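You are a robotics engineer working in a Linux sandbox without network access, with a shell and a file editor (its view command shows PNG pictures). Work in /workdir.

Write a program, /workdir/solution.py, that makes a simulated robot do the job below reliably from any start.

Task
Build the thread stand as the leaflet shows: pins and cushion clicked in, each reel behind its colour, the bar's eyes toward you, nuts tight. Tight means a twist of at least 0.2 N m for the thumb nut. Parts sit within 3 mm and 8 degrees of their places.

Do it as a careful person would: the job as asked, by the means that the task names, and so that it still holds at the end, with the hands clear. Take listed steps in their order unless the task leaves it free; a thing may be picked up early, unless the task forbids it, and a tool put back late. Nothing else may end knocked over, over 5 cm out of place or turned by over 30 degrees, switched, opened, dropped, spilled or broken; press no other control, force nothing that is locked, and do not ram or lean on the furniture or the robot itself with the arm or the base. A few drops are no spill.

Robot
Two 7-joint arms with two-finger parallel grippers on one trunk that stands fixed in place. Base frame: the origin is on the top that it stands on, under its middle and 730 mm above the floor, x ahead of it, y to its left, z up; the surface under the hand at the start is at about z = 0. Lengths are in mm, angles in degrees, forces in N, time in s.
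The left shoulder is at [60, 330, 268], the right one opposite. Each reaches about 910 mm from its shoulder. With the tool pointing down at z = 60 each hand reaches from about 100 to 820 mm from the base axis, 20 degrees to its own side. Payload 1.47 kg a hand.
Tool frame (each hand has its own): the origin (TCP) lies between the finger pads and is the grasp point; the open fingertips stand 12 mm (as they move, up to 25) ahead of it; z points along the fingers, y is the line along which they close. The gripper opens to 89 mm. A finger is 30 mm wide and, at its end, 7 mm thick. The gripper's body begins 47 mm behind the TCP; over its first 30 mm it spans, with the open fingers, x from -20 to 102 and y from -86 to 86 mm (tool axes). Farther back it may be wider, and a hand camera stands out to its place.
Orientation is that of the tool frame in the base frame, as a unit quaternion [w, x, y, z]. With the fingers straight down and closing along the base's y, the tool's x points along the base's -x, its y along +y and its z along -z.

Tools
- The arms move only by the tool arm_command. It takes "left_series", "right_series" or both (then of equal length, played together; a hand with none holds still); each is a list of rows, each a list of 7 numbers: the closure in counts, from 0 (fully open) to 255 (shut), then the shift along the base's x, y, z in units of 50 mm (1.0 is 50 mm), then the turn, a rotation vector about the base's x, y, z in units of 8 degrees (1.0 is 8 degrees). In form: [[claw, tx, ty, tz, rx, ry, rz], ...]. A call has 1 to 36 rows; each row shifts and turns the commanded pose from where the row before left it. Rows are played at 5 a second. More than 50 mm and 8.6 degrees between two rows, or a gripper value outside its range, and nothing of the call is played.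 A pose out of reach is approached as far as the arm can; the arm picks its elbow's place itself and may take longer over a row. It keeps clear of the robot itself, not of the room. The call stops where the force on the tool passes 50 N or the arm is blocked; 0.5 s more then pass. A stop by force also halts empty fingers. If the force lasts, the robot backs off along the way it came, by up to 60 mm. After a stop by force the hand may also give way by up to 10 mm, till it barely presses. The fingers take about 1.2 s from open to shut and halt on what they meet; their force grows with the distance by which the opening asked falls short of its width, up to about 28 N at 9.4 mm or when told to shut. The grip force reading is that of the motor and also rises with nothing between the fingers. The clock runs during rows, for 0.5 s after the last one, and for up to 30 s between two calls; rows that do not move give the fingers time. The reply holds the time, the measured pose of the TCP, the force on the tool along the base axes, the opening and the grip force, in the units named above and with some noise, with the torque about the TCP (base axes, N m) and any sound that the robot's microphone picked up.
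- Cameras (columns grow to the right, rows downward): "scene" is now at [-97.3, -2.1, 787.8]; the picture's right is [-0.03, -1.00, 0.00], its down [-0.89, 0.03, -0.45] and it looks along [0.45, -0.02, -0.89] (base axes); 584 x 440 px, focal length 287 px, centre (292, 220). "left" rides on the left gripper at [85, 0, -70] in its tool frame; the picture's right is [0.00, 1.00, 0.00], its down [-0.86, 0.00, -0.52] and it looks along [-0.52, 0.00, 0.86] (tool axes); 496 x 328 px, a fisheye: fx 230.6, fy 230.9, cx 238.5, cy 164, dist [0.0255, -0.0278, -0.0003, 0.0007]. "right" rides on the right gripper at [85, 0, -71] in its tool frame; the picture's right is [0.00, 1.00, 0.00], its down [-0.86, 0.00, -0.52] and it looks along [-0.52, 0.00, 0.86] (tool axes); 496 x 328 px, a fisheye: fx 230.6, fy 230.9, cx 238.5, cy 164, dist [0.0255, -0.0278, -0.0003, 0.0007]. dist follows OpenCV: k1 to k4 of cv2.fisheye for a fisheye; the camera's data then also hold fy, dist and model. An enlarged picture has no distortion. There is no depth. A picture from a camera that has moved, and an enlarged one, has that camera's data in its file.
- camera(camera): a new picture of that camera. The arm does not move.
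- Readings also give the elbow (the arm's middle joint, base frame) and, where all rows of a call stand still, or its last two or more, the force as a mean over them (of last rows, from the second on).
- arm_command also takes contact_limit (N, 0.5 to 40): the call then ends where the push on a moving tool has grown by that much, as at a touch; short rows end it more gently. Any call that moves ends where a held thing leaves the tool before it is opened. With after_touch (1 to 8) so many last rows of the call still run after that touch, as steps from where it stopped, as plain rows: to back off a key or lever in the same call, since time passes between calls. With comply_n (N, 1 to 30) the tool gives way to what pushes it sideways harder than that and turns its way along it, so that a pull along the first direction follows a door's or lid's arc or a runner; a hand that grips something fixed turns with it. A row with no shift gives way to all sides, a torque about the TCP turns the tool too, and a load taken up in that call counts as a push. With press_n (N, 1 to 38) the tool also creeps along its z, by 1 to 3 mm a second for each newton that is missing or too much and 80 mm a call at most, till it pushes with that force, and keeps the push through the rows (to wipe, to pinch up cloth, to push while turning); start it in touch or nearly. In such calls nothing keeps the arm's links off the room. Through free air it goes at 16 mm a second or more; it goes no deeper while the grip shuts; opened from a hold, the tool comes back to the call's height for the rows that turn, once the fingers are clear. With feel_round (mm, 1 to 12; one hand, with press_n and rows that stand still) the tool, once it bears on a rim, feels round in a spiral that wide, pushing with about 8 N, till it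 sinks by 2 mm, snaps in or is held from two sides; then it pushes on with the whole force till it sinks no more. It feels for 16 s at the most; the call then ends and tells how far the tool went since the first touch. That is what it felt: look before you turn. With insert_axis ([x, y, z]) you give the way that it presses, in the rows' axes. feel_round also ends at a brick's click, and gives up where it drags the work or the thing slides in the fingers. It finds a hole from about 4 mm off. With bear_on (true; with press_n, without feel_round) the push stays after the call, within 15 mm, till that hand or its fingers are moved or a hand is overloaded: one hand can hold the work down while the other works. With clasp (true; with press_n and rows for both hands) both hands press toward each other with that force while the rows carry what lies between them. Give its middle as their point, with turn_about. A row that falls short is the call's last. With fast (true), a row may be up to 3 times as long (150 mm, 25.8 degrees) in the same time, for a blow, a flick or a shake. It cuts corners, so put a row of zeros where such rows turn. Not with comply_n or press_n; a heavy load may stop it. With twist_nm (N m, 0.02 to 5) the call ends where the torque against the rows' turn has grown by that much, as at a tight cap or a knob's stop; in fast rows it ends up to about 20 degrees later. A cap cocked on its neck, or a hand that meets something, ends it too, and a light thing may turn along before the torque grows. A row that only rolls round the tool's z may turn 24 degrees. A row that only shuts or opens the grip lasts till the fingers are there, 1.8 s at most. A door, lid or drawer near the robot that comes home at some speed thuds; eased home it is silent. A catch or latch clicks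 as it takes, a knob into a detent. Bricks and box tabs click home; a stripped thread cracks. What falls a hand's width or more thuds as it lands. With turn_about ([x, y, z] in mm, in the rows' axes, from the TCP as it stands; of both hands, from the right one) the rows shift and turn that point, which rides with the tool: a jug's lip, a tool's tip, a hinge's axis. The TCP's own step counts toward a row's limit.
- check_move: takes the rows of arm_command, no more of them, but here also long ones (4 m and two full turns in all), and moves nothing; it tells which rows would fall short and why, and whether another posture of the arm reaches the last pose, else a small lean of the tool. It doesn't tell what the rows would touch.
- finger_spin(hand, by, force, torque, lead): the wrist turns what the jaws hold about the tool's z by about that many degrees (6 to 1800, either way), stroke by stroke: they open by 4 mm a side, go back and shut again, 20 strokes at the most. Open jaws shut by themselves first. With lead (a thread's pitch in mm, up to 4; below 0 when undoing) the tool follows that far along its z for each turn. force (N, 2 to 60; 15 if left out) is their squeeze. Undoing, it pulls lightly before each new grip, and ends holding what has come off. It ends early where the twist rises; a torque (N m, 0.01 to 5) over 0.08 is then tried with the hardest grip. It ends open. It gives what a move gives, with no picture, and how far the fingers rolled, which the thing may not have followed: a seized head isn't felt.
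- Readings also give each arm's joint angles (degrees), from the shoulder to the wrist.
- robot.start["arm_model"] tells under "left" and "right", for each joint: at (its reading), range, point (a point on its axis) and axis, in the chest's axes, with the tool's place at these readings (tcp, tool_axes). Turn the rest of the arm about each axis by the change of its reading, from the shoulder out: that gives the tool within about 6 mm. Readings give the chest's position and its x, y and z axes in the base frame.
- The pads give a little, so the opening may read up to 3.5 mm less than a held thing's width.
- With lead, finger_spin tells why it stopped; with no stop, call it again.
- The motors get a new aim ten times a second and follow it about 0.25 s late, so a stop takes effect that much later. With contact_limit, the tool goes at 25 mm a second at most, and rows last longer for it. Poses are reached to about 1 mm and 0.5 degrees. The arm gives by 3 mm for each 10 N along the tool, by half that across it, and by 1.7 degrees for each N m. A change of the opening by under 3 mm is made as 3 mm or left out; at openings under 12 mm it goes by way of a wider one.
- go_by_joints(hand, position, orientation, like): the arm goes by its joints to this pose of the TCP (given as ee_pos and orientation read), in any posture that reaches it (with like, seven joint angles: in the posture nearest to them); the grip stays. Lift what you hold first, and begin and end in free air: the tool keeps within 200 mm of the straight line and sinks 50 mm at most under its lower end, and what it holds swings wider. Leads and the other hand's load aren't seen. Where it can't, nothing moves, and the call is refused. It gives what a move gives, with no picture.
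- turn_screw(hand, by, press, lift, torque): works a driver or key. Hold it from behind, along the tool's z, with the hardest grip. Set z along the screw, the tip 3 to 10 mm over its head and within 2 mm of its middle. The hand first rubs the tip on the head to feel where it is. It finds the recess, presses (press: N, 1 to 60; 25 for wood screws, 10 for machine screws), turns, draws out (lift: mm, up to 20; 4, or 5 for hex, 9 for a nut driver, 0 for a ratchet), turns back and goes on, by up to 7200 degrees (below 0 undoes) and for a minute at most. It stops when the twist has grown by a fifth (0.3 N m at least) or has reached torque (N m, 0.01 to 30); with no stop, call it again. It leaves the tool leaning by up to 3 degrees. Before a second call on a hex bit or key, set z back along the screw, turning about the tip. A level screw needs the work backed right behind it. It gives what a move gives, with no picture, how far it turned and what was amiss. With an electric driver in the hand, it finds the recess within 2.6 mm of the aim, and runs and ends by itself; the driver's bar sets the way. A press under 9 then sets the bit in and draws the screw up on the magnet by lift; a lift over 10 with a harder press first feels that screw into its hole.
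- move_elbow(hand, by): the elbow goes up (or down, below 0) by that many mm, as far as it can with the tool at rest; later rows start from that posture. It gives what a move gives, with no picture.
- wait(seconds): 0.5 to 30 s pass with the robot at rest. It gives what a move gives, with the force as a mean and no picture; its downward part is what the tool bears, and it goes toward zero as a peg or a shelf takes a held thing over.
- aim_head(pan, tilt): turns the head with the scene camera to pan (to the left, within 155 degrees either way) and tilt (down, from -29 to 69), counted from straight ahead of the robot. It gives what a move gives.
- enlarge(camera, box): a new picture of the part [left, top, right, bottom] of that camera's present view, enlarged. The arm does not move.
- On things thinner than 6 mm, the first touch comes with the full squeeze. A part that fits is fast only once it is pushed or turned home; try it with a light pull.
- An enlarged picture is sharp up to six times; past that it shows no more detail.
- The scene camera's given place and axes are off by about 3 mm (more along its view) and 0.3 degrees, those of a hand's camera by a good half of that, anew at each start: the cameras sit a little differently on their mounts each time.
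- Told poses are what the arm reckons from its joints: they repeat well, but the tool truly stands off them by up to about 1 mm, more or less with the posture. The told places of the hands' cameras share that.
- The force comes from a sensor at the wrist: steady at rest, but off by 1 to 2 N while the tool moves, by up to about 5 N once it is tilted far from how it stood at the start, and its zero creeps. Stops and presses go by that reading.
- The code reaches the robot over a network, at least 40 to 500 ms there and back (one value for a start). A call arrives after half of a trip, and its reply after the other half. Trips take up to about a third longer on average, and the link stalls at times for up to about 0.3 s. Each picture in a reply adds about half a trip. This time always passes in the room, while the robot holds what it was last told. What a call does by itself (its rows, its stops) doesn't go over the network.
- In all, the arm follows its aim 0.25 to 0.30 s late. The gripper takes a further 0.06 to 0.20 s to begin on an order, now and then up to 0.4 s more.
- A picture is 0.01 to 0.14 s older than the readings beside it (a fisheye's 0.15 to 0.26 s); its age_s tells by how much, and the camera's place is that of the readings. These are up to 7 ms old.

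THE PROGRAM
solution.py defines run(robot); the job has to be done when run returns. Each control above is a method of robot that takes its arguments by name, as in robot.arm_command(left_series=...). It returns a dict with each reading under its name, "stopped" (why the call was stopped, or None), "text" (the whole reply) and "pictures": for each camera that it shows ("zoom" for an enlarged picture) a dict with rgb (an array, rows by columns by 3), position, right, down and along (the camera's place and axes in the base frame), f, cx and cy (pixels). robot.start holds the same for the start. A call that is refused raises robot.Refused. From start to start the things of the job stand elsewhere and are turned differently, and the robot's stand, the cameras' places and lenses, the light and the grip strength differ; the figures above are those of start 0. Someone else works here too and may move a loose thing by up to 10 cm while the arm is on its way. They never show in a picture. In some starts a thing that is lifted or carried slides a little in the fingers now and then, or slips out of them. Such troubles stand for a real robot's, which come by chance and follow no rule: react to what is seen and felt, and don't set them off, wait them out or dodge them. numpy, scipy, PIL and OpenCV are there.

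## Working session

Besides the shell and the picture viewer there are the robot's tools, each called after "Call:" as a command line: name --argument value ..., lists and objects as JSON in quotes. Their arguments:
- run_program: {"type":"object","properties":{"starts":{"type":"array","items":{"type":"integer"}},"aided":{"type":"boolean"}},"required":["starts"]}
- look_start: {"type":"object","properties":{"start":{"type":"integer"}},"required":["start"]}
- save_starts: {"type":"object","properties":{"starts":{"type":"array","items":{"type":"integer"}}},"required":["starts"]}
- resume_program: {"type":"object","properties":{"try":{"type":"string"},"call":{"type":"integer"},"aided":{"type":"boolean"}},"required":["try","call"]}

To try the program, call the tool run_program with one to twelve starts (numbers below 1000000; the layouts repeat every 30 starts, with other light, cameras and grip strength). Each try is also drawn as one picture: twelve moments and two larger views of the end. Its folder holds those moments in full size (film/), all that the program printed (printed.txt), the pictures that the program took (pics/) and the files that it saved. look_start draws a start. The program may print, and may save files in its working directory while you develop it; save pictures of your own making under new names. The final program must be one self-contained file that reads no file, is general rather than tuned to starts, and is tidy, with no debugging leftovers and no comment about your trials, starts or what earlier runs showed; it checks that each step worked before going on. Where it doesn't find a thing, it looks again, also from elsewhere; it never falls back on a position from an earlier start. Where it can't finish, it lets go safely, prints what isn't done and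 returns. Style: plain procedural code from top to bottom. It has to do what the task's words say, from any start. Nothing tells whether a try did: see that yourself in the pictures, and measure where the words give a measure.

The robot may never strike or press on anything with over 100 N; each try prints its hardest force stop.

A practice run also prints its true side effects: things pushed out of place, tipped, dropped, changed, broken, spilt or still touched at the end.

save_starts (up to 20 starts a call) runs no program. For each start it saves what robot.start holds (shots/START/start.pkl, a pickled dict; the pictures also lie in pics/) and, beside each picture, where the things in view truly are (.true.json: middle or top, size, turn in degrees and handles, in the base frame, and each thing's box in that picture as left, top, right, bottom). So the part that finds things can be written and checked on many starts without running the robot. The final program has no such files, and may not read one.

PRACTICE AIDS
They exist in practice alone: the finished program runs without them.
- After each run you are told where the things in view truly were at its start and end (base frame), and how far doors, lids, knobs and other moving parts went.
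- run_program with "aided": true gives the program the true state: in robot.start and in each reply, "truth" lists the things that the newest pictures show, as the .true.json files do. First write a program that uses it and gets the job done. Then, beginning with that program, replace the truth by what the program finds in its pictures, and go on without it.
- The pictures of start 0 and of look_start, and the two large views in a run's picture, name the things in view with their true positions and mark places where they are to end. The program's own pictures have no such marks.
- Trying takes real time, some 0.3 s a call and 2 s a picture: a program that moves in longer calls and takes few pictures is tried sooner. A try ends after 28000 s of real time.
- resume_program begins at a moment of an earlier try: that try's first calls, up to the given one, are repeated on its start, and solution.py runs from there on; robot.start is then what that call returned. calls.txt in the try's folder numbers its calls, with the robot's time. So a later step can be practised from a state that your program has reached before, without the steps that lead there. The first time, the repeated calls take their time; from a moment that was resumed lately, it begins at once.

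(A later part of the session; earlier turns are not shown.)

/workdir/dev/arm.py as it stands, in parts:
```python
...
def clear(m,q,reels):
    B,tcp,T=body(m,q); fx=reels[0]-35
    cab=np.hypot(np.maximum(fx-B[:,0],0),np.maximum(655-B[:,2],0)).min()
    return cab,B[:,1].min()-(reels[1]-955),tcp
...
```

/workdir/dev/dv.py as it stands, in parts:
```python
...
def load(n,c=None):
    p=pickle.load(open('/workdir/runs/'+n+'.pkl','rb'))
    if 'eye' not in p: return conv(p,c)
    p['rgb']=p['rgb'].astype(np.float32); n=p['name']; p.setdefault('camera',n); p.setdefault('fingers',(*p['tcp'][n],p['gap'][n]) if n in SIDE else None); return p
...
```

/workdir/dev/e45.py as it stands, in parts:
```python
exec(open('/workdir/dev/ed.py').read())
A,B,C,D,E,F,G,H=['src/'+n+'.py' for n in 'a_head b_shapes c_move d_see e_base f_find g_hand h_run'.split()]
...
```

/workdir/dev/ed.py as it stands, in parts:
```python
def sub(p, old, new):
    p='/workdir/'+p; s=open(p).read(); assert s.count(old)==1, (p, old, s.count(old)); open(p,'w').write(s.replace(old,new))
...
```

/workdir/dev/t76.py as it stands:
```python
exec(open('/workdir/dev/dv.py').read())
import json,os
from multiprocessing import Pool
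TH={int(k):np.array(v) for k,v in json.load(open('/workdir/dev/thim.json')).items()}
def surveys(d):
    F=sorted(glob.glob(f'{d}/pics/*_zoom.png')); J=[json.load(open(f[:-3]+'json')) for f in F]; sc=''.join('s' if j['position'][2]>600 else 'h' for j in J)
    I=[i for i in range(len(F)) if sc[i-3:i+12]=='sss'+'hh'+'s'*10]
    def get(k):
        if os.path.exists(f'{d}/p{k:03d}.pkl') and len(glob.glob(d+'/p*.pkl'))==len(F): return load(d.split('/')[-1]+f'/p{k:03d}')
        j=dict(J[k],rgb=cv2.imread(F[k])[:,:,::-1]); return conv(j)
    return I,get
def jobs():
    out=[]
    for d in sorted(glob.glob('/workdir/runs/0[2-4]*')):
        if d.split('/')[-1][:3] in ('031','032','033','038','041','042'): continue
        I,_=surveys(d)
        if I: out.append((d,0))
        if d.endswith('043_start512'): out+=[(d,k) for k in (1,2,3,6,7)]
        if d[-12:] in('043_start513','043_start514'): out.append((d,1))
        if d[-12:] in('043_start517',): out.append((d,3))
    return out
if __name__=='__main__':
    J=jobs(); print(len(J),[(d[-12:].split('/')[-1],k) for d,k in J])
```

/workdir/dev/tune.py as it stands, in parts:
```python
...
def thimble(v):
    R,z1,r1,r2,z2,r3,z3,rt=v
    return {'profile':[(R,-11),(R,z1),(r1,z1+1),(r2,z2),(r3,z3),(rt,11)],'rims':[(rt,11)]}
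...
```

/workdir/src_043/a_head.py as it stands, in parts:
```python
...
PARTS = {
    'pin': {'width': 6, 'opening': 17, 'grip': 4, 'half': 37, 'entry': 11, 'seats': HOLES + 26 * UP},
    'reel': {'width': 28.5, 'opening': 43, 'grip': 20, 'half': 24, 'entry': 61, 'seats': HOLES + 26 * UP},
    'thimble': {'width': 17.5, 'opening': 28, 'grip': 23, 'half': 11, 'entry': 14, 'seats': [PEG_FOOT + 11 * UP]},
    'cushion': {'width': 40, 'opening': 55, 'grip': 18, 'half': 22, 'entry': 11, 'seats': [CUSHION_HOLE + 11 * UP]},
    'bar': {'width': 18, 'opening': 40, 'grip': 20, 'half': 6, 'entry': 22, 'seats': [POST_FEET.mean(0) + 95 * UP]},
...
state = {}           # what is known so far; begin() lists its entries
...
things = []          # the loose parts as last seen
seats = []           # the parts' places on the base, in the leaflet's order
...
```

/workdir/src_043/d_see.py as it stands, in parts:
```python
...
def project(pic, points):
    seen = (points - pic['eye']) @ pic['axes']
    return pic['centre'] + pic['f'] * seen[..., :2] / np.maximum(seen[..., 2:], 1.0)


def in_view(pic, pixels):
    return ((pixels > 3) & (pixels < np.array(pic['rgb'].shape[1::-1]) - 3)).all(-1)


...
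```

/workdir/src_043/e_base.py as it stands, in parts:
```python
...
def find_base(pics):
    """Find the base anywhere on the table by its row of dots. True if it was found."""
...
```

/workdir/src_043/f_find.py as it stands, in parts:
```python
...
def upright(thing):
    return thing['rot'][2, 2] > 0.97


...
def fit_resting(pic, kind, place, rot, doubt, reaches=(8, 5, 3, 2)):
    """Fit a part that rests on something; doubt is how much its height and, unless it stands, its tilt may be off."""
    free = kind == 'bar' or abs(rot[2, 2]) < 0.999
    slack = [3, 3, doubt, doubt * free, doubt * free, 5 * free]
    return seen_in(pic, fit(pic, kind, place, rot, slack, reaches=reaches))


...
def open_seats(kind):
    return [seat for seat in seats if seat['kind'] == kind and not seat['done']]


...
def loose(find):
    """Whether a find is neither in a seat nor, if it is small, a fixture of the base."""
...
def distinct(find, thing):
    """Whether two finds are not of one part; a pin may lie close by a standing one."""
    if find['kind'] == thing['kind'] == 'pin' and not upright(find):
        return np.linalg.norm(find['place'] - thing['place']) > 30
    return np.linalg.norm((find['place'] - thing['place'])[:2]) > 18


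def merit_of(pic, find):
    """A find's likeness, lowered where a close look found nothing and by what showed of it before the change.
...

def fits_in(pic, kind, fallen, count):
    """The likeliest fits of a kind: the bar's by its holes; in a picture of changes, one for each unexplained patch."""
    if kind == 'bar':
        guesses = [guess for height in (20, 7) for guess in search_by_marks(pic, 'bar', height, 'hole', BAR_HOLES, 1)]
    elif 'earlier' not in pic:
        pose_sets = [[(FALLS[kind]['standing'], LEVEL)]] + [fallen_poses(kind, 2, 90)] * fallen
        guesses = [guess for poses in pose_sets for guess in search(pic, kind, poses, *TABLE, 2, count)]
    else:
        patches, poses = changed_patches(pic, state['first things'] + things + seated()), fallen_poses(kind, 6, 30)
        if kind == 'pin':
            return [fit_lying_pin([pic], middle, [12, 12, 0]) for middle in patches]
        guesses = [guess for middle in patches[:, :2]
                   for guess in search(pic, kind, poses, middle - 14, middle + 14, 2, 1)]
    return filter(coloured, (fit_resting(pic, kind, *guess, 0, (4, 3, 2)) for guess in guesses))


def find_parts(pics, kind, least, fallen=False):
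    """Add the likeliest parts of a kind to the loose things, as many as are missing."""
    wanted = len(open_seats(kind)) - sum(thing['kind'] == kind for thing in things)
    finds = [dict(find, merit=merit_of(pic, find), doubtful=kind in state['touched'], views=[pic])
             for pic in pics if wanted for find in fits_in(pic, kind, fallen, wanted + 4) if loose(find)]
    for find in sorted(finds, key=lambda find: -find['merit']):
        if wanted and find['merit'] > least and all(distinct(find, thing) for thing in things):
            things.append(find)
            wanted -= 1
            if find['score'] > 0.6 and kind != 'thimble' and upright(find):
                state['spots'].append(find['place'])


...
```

```bash
cd /workdir; cat > dev/t78.py <<'E'
import glob,pickle,numpy as np,sys
np.set_printoptions(precision=2,suppress=True,linewidth=170)
def m0(c): return c['score']-0.04*(not c['up'])+0.35*(c['bare']-0.6)
def s(c): return f"{'U' if c['up'] else 'L'}{'s' if c['scene'] else 'h'} r{c['rank']} m{m0(c):.2f} sc{c['score']:.2f} b{c['bare']:.2f} g{c['glint']:.2f} sp{c['spread']:.2f} o{-1 if c['other'] is None else c['other']:.2f}"
for f in sorted(glob.glob('dev/th/*.pkl')):
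    C=pickle.load(open(f,'rb')); T=sorted([c for c in C if c['true'] and c['col']],key=m0)[::-1]; F=sorted([c for c in C if not c['true'] and c['col']],key=m0)[::-1]
    print(f[7:-4].replace('start',''),'T',' | '.join(s(c) for c in T[:2]),'\n       F',' | '.join(s(c)+f" {c['place'][:2].round().astype(int)}" for c in F[:2]))
E
python dev/t78.py
```

```text
023_12_0 T Ls r3 m0.58 sc0.56 b0.78 g-0.03 sp0.17 o0.38 | Ls r0 m0.55 sc0.52 b0.78 g-0.03 sp0.16 o0.38 
       F Ls r1 m0.41 sc0.42 b0.66 g0.40 sp0.32 o-1.00 [ 285 -118] | Ls r0 m0.39 sc0.45 b0.54 g-0.15 sp0.32 o-1.00 [589 -23]
023_17_0 T Us r0 m0.60 sc0.56 b0.72 g0.14 sp0.22 o0.37 | Ls r0 m0.33 sc0.35 b0.65 g0.12 sp0.21 o0.12 
       F Lh r1 m0.47 sc0.50 b0.62 g-0.02 sp0.23 o0.30 [432 383] | Us r0 m0.39 sc0.45 b0.44 g0.55 sp0.22 o0.28 [371 386]
023_19_0 T Ls r0 m0.74 sc0.66 b0.97 g-0.14 sp0.15 o0.60 | Ls r0 m0.71 sc0.62 b0.96 g-0.16 sp0.15 o0.60 
       F Ls r3 m0.47 sc0.53 b0.55 g0.44 sp0.10 o0.19 [332 240] | Ls r2 m0.45 sc0.38 b0.93 g0.02 sp0.07 o-1.00 [315 -95]
023_24_0 T Ls r0 m0.64 sc0.65 b0.70 g-0.06 sp0.12 o0.49 | Ls r0 m0.63 sc0.63 b0.72 g-0.05 sp0.12 o0.49 
       F Ls r3 m0.54 sc0.60 b0.54 g-0.56 sp0.26 o-1.00 [ 537 -123] | Ls r0 m0.47 sc0.49 b0.66 g0.03 sp0.27 o-1.00 [525 -14]
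029_17_0 T Us r0 m0.65 sc0.61 b0.72 g0.12 sp0.21 o-1.00 | Us r0 m0.65 sc0.61 b0.72 g0.12 sp0.21 o-1.00 
       F Lh r2 m0.48 sc0.51 b0.61 g0.00 sp0.23 o0.24 [431 383] | Ls r0 m0.40 sc0.44 b0.60 g0.37 sp0.32 o0.03 [333 328]
029_19_0 T Ls r0 m0.72 sc0.64 b0.96 g-0.13 sp0.15 o0.60 | Ls r0 m0.71 sc0.62 b0.96 g-0.17 sp0.14 o0.59 
       F Ls r2 m0.54 sc0.60 b0.54 g-0.33 sp0.28 o-1.00 [ 548 -113] | Ls r1 m0.51 sc0.58 b0.53 g-0.48 sp0.27 o-1.00 [ 549 -113]
030_47_0 T Us r0 m0.65 sc0.61 b0.71 g-0.07 sp0.14 o0.32 | Us r0 m0.65 sc0.61 b0.71 g-0.07 sp0.14 o0.32 
       F Lh r2 m0.45 sc0.48 b0.63 g0.01 sp0.17 o0.37 [430 382] | Lh r4 m0.42 sc0.42 b0.71 g0.08 sp0.03 o0.10 [292 336]
030_49_0 T Ls r0 m0.75 sc0.67 b0.95 g-0.13 sp0.08 o0.48 | Ls r0 m0.73 sc0.64 b0.95 g-0.16 sp0.10 o0.48 
       F Ls r4 m0.55 sc0.60 b0.55 g-0.52 sp0.25 o-1.00 [ 548 -115] | Ls r0 m0.54 sc0.53 b0.76 g0.01 sp0.04 o-1.00 [505  -6]
030_72_0 T Ls r0 m0.63 sc0.56 b0.92 g-0.13 sp0.17 o0.33 | Ls r0 m0.62 sc0.56 b0.91 g-0.15 sp0.16 o0.27 
       F Lh r1 m0.50 sc0.50 b0.73 g0.34 sp0.19 o0.33 [372 383] | Ls r2 m0.49 sc0.53 b0.60 g0.40 sp0.15 o0.20 [380 394]
030_84_0 T Ls r0 m0.74 sc0.68 b0.89 g-0.14 sp0.14 o0.66 | Lh r0 m0.71 sc0.66 b0.86 g-0.18 sp0.13 o0.68 
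       F Ls r1 m0.56 sc0.62 b0.55 g-0.47 sp0.25 o-1.00 [ 537 -124] | Ls r1 m0.54 sc0.60 b0.55 g-0.52 sp0.25 o-1.00 [ 537 -124]
036_102_0 T Lh r0 m0.53 sc0.48 b0.86 g-0.01 sp0.16 o0.56 | Ls r0 m0.47 sc0.40 b0.90 g-0.05 sp0.19 o0.29 
       F Ls r2 m0.49 sc0.49 b0.74 g0.03 sp0.02 o-1.00 [555  76] | Lh r0 m0.46 sc0.50 b0.60 g-0.05 sp0.17 o0.20 [435 383]
037_227_0 T Us r0 m0.65 sc0.61 b0.70 g-0.05 sp0.15 o-1.00 | Us r0 m0.65 sc0.61 b0.70 g-0.05 sp0.15 o-1.00 
       F Ls r3 m0.51 sc0.50 b0.74 g0.01 sp0.01 o-1.00 [543  85] | Ls r4 m0.46 sc0.47 b0.71 g0.31 sp0.33 o-1.00 [ 285 -117]
037_229_0 T Ls r0 m0.76 sc0.68 b0.93 g-0.10 sp0.14 o0.47 | Ls r0 m0.73 sc0.66 b0.89 g-0.07 sp0.12 o0.47 
       F Ls r1 m0.57 sc0.62 b0.57 g-0.63 sp0.25 o-1.00 [ 549 -112] | Ls r1 m0.56 sc0.62 b0.55 g-0.50 sp0.25 o-1.00 [ 549 -112]
037_234_0 T Ls r0 m0.69 sc0.63 b0.89 g-0.16 sp0.15 o0.60 | Lh r0 m0.65 sc0.59 b0.89 g-0.16 sp0.14 o0.63 
       F Ls r2 m0.55 sc0.61 b0.56 g-0.44 sp0.28 o-1.00 [ 536 -123] | Ls r3 m0.50 sc0.48 b0.75 g0.02 sp0.04 o-1.00 [494 -14]
039_252_0 T Ls r0 m0.62 sc0.55 b0.90 g-0.23 sp0.14 o0.43 | Ls r0 m0.61 sc0.54 b0.89 g-0.24 sp0.14 o0.43 
       F Ls r4 m0.50 sc0.49 b0.75 g0.02 sp0.02 o-1.00 [551  74] | Ls r0 m0.48 sc0.48 b0.70 g0.33 sp0.31 o-1.00 [ 283 -118]
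043_510_0 T Us r0 m0.88 sc0.78 b0.90 g-0.07 sp0.14 o0.71 | Us r0 m0.88 sc0.78 b0.90 g-0.07 sp0.14 o0.71 
       F Ls r0 m0.54 sc0.60 b0.53 g-0.39 sp0.26 o-1.00 [486 -66] | Lh r2 m0.44 sc0.45 b0.69 g0.03 sp0.25 o-0.03 [478 244]
043_511_0 T Us r0 m0.99 sc0.86 b0.96 g0.01 sp0.12 o0.72 | Us r0 m0.99 sc0.86 b0.96 g0.01 sp0.12 o0.72 
       F Ls r1 m0.54 sc0.60 b0.54 g-0.60 sp0.25 o-1.00 [550 -99] | Ls r2 m0.53 sc0.59 b0.55 g-0.52 sp0.25 o-1.00 [550 -99]
043_512_0 T Us r5 m0.48 sc0.48 b0.61 g0.79 sp0.34 o0.45 | Uh r3 m0.43 sc0.44 b0.57 g0.56 sp0.33 o0.47 
       F Lh r0 m0.46 sc0.50 b0.60 g0.00 sp0.17 o0.16 [ 306 -369] | Us r3 m0.42 sc0.33 b0.87 g0.05 sp0.17 o-1.00 [319 -91]
043_512_1 T Us r7 m0.43 sc0.44 b0.58 g0.84 sp0.35 o0.28 | Uh r5 m0.29 sc0.32 b0.52 g0.58 sp0.36 o0.44 
       F Lh r1 m0.55 sc0.53 b0.76 g0.07 sp0.21 o0.23 [462 265] | Lh r3 m0.40 sc0.47 b0.50 g0.12 sp0.06 o-0.02 [211 508]
043_512_2 T Us r6 m0.45 sc0.45 b0.59 g0.85 sp0.35 o0.30 | Uh r2 m0.26 sc0.32 b0.44 g0.59 sp0.37 o0.45 
       F Lh r1 m0.54 sc0.52 b0.76 g0.05 sp0.21 o0.22 [462 265] | Lh r4 m0.44 sc0.48 b0.59 g0.02 sp0.18 o0.19 [281 264]
043_512_3 T Us r4 m0.46 sc0.47 b0.59 g0.84 sp0.35 o0.33 | Uh r2 m0.33 sc0.33 b0.59 g0.58 sp0.36 o0.47 
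       F Lh r2 m0.52 sc0.51 b0.76 g0.06 sp0.20 o0.22 [462 265] | Ls r4 m0.51 sc0.49 b0.75 g0.06 sp0.02 o-1.00 [563 -66]
043_512_6 T Us r5 m0.47 sc0.48 b0.59 g0.85 sp0.35 o0.30 | Uh r2 m0.26 sc0.28 b0.53 g0.58 sp0.35 o0.48 
       F Lh r2 m0.43 sc0.49 b0.52 g-0.01 sp0.16 o0.20 [281 264] | Ls r0 m0.40 sc0.45 b0.58 g0.49 sp0.22 o0.12 [ 293 -268]
043_512_7 T Us r4 m0.48 sc0.48 b0.59 g0.85 sp0.35 o0.24 | Uh r1 m0.28 sc0.31 b0.49 g0.61 sp0.36 o0.48 
       F Lh r0 m0.56 sc0.54 b0.78 g0.06 sp0.20 o0.23 [462 265] | Ls r0 m0.41 sc0.46 b0.58 g-0.30 sp0.27 o0.04 [504 486]
```

```bash
cd /workdir; cat > dev/t79.py <<'E'
import glob,pickle,numpy as np,sys,json
S={}
for d in glob.glob('/workdir/shots/*'):
    k=int(d.split('/')[-1])
    if k<30:
        j=json.load(open(d+'/pics/000_scene.true.json')); j=j['things'] if isinstance(j,dict) else j
        S[k]=j
D=[]
for f in sorted(glob.glob('dev/th/*.pkl')):
    lay=int(f.split('start')[1].split('_')[0])%30; C=pickle.load(open(f,'rb'))
    spots=[np.array(t['centre']) for t in S[lay] if t['name'] in('cotton reel','reel pin','pin cushion')]
    bar=[np.array(t['centre']) for t in S[lay] if t['name']=='guide bar']
    if bar: spots+=[bar[0],bar[0]+[110,-45,0],bar[0]+[110,-92,0],bar[0]+[-105,-45,0],bar[0]+[-70,-90,0],bar[0]+[14,-68,0]]
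    for c in C:
        c['remote']=np.clip(0.002*(min(np.linalg.norm((c['place']-s)[:2]) for s in spots)-115),0,.25) if spots else 0
        c['bar']=bool(bar) and abs(c['place'][1]-bar[0][1])<15 and abs(c['place'][0]-bar[0][0])<140
    D.append((f[7:-4].replace('start',''),[c for c in C if c['col']]))
def m0(c): return c['score']-0.04*(not c['up'])+0.35*(c['bare']-0.6)-c['remote']
def ev(name,m,count):
    out=[];mar=[]
    for n,C in D:
        C=[c for c in C if c['set']==5 or c['rank']<count]
        t=max([m(c) for c in C if c['true']],default=0); P=[]
        for c in sorted(C,key=m)[::-1]:
            if not c['true'] and all(np.linalg.norm(c['place']-p['place'])>20 for p in P): P.append(c)
        out.append(sum(m(c)>t for c in P) if t>0.36 else -1); mar.append(t-m(P[0]))
    print(f'{name:28s}',''.join('X' if o<0 else str(min(o,9)) for o in out),'margins',np.round(np.sort(mar)[:10],2),round(np.median(mar),2))
o=lambda c,d=0.2:d if c['other'] is None else c['other']
ev('now',m0,5); ev('count9',m0,9)
ev('bar',lambda c:m0(c)-c['bar'],9)
for w in (0.3,0.5,0.8):
    ev(f'other {w}',lambda c:m0(c)-c['bar']+w*(max(o(c),0.1)-0.2),9)
    ev(f'other {w}+spread',lambda c:m0(c)-c['bar']+w*(max(o(c),0.1)-0.2)-2*max(0,0.08-c['spread']),9)
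    ev(f'other {w}+glint',lambda c:m0(c)-c['bar']+w*(max(o(c),0.1)-0.2)+0.3*max(0,c['glint']-0.45),9)
    ev(f'other {w}+lying',lambda c:m0(c)-c['bar']+w*(max(o(c),0.1)-0.2)-0.05*(not c['up']),9)
    ev(f'other {w}+wood',lambda c:m0(c)-c['bar']+w*(max(o(c),0.1)-0.2)-0.5*max(0,c['tint'][0]-0.15),9)
print([n for n,_ in D])
E
python dev/t79.py
```

```text
now                          000000000000000001XX1X10 margins [-0.55 -0.27 -0.17 -0.08 -0.06 -0.03  0.06  0.12  0.14  0.14] 0.17
count9                       000000000000000000111010 margins [-0.12 -0.09 -0.08 -0.06  0.02  0.05  0.06  0.12  0.14  0.14] 0.17
bar                          000000000000000000111010 margins [-0.12 -0.09 -0.08 -0.06  0.02  0.05  0.06  0.12  0.14  0.14] 0.19
other 0.3                    000000000000000000111010 margins [-0.11 -0.08 -0.06 -0.02  0.08  0.11  0.12  0.14  0.16  0.16] 0.18
other 0.3+spread             000000000000000000111010 margins [-0.11 -0.08 -0.06 -0.02  0.08  0.11  0.12  0.14  0.16  0.16] 0.18
other 0.3+glint              000000000000000000000000 margins [0.01 0.04 0.04 0.04 0.05 0.09 0.13 0.14 0.15 0.16] 0.18
other 0.3+lying              000000000000000000110010 margins [-0.06 -0.03 -0.01  0.03  0.12  0.13  0.14  0.16  0.17  0.17] 0.2
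other 0.3+wood               000000000000000000100010 margins [-0.02 -0.01  0.01  0.05  0.1   0.1   0.11  0.14  0.16  0.16] 0.17
other 0.5                    000000000000000000111010 margins [-0.1  -0.08 -0.05 -0.    0.1   0.13  0.13  0.15  0.16  0.17] 0.21
other 0.5+spread             000000000000000000111010 margins [-0.1  -0.08 -0.05 -0.    0.1   0.13  0.13  0.15  0.16  0.17] 0.21
other 0.5+glint              000000000000000000000000 margins [0.02 0.04 0.07 0.07 0.1  0.12 0.13 0.15 0.15 0.17] 0.19
other 0.5+lying              000000000000000000100010 margins [-0.05 -0.03  0.    0.05  0.13  0.15  0.15  0.19  0.2   0.2 ] 0.23
other 0.5+wood               000000000000000000100010 margins [-0.01 -0.01  0.03  0.07  0.07  0.09  0.11  0.13  0.16  0.18] 0.23
other 0.8                    000000000000000000110010 margins [-0.08 -0.07 -0.02  0.03  0.08  0.13  0.14  0.14  0.19  0.21] 0.26
other 0.8+spread             000000000000000000110010 margins [-0.08 -0.07 -0.02  0.03  0.08  0.13  0.14  0.14  0.19  0.21] 0.26
other 0.8+glint              000000000000000000000000 margins [0.03 0.05 0.08 0.1  0.12 0.14 0.15 0.18 0.19 0.19] 0.23
other 0.8+lying              000000000000000000100010 margins [-0.03 -0.02  0.03  0.08  0.12  0.14  0.18  0.19  0.21  0.21] 0.3
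other 0.8+wood               000000000000000000000010 margins [-0.01  0.    0.02  0.06  0.08  0.1   0.13  0.17  0.2   0.21] 0.27
['023_12_0', '023_17_0', '023_19_0', '023_24_0', '029_17_0', '029_19_0', '030_47_0', '030_49_0', '030_72_0', '030_84_0', '036_102_0', '037_227_0', '037_229_0', '037_234_0', '039_252_0', '043_510_0', '043_511_0', '043_512_0', '043_512_1', '043_512_2', '043_512_3', '043_512_6', '043_512_7', '043_513_0']
```

```bash
cd /workdir; python - <<'E'
exec(open('/workdir/dev/ed.py').read())
sub('src/f_find.py','''    """Whether two finds are not of one part; a pin may lie close by a standing one."""
    if find['kind'] == thing['kind'] == 'pin' and not upright(find):
        return np.linalg.norm(find['place'] - thing['place']) > 30
    return np.linalg.norm((find['place'] - thing['place'])[:2]) > 18
''','''    """Whether two finds are not of one part; a pin may lie by a standing one, and the bar may mimic a thimble."""
    way = find['place'] - thing['place']
    if find['kind'] == thing['kind'] == 'pin' and not upright(find):
        return np.linalg.norm(way) > 30
    if (find['kind'], thing['kind']) == ('thimble', 'bar'):
        return (np.abs(way @ thing['rot'])[:2] > (135, 14)).any()
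    return np.linalg.norm(way[:2]) > 18
''')
sub('src/f_find.py','''def fits_in(pic, kind, fallen, count):''','''def second_sight(pics, pic, find):
    """What a find's merit gains, or loses, by how it shows in the pictures that were taken from elsewhere."""
    scores = [fit_resting(other, find['kind'], find['place'], find['rot'], 1, (6, 4, 3, 2))['score'] for other in pics
              if np.linalg.norm(other['eye'] - pic['eye']) > 50 and in_view(other, project(other, find['place']))]
    return 0.5 * max(max(scores, default=0.2) - 0.2, -0.1)


def fits_in(pic, kind, fallen, count):''')
sub('src/f_find.py','''    """Add the likeliest parts of a kind to the loose things, as many as are missing."""
    wanted = len(open_seats(kind)) - sum(thing['kind'] == kind for thing in things)
    finds = [dict(find, merit=merit_of(pic, find), doubtful=kind in state['touched'], views=[pic])
             for pic in pics if wanted for find in fits_in(pic, kind, fallen, wanted + 4) if loose(find)]
''','''    """Add the likeliest parts of a kind to the loose things, as many as are missing; the thimble takes more care."""
    wanted, faint = len(open_seats(kind)) - sum(thing['kind'] == kind for thing in things), kind == 'thimble'
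    finds = [dict(find, merit=merit_of(pic, find) + (second_sight(pics, pic, find) if faint else 0),
                  doubtful=kind in state['touched'], views=[pic])
             for pic in pics if wanted for find in fits_in(pic, kind, fallen, wanted + 4 + 4 * faint) if loose(find)]
''')
sub('src/f_find.py',"if find['score'] > 0.6 and kind != 'thimble' and upright(find):","if find['score'] > 0.6 and not faint and upright(find):")
E
awk 'length>120' src/*.py; pkill -f t77.py; ls dev/th | wc -l; python dev/t79.py | grep -E "^(now|count9|other 0.5  )" | cut -c1-150
cat > dev/t80.py <<'E'
__name0=__name__; __name__='x'; exec(open('/workdir/dev/t76.py').read()); __name__=__name0
def one(j):
    cv2.setNumThreads(1); t0=time.time(); d,k=j; d='/workdir/runs/'+d; I,get=surveys(d); pics=[get(i) for i in range(I[k],I[k]+12)]; wide=[get(i) for i in range(I[k]-3,I[k])]
    seats[:]=[{'kind':kind,'at':at,'done':k>0 and kind in('pin','reel'),'tried':False} for kind,part in PARTS.items() for at in part['seats']]
    state.update(spots=[],missed=[],touched=set(),balked=[]); things.clear(); find_base(wide)
    find_parts(wide+pics[:2],'bar',.4)
    for kind in ('cushion','nut','pin'): find_parts(pics,kind,.5)
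    find_parts(pics,'thimble',.6); a=[t for t in things if t['kind']=='thimble']; how='first'
    if not a: find_parts(pics,'thimble',.36,True); a=[t for t in things if t['kind']=='thimble']; how='second'
    return f"{j} {how} {[(t['place'].round(),round(t['merit'],2)) for t in a]} T {TH[int(d.split('start')[1])%30]} {time.time()-t0:.0f}s"
if __name__=='__main__':
    with Pool(2) as P:
        for r in P.imap(one,[('043_start512',0),('043_start512',2),('043_start513',0),('043_start514',0),('043_start517',0),('043_start517',3)]): print(r,flush=True)
E
export OMP_NUM_THREADS=1 OPENBLAS_NUM_THREADS=1; timeout 400 python dev/t80.py
```

```text
25
now                          000000000000000001XX1X100 margins [-0.55 -0.27 -0.17 -0.08 -0.06 -0.03  0.06  0.12  0.14  0.14] 0.17
count9                       0000000000000000001110100 margins [-0.12 -0.09 -0.08 -0.06  0.02  0.05  0.06  0.12  0.14  0.14] 0.17
other 0.5                    0000000000000000001110100 margins [-0.1  -0.08 -0.05 -0.    0.1   0.13  0.13  0.15  0.16  0.17] 0.22
('043_start512', 0) first [(array([ 447., -447.,   13.]), np.float64(0.61))] T [ 446. -450.   11.] 23s
('043_start512', 2) second [(array([ 447., -447.,   13.]), np.float64(0.5))] T [ 446. -450.   11.] 73s
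('043_start513', 0) first [(array([ 383., -322.,   13.]), np.float64(0.64))] T [ 383. -320.   11.] 25s
('043_start514', 0) first [(array([ 318., -415.,   13.]), np.float64(0.82))] T [ 316. -418.   11.] 24s
('043_start517', 0) first [(array([ 374., -344.,   13.]), np.float64(0.64))] T [ 364. -340.   17.] 24s
('043_start517', 3) second [(array([ 373., -344.,   13.]), np.float64(0.45))] T [ 364. -340.   17.] 78s
```

```bash
cd /workdir && cat dev/mk.sh && dev/mk.sh && awk 'length>120' solution.py | wc -l && wc -l solution.py && diff clean_043.py solution.py
```

```text
#!/bin/bash
# mk.sh [dev file ...] : sources + optional practice files
cd /workdir; cat src/[a-z]_*.py "$@" > solution.py; python -c "import ast;ast.parse(open('solution.py').read())"; python -m pyflakes solution.py 2>/dev/null | head; wc -l solution.py
1634 solution.py
0
1634 solution.py
928c928,929
<     """Whether two finds are not of one part; a pin may lie close by a standing one."""
---
>     """Whether two finds are not of one part; a pin may lie by a standing one, and the bar may mimic a thimble."""
>     way = find['place'] - thing['place']
930,931c931,934
<         return np.linalg.norm(find['place'] - thing['place']) > 30
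<     return np.linalg.norm((find['place'] - thing['place'])[:2]) > 18
---
>         return np.linalg.norm(way) > 30
>     if (find['kind'], thing['kind']) == ('thimble', 'bar'):
>         return (np.abs(way @ thing['rot'])[:2] > (135, 14)).any()
>     return np.linalg.norm(way[:2]) > 18
953a957,963
> def second_sight(pics, pic, find):
>     """What a find's merit gains, or loses, by how it shows in the pictures that were taken from elsewhere."""
>     scores = [fit_resting(other, find['kind'], find['place'], find['rot'], 1, (6, 4, 3, 2))['score'] for other in pics
>               if np.linalg.norm(other['eye'] - pic['eye']) > 50 and in_view(other, project(other, find['place']))]
>     return 0.5 * max(max(scores, default=0.2) - 0.2, -0.1)
> 
> 
971,974c981,985
<     """Add the likeliest parts of a kind to the loose things, as many as are missing."""
<     wanted = len(open_seats(kind)) - sum(thing['kind'] == kind for thing in things)
<     finds = [dict(find, merit=merit_of(pic, find), doubtful=kind in state['touched'], views=[pic])
<              for pic in pics if wanted for find in fits_in(pic, kind, fallen, wanted + 4) if loose(find)]
---
>     """Add the likeliest parts of a kind to the loose things, as many as are missing; the thimble takes more care."""
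>     wanted, faint = len(open_seats(kind)) - sum(thing['kind'] == kind for thing in things), kind == 'thimble'
>     finds = [dict(find, merit=merit_of(pic, find) + (second_sight(pics, pic, find) if faint else 0),
>                   doubtful=kind in state['touched'], views=[pic])
>              for pic in pics if wanted for find in fits_in(pic, kind, fallen, wanted + 4 + 4 * faint) if loose(find)]
979c990
<             if find['score'] > 0.6 and kind != 'thimble' and upright(find):
---
>             if find['score'] > 0.6 and not faint and upright(find):
```

```bash
cd /workdir && cp solution.py clean_044.py && cp -r src src_044
```

```text
(no output)
```

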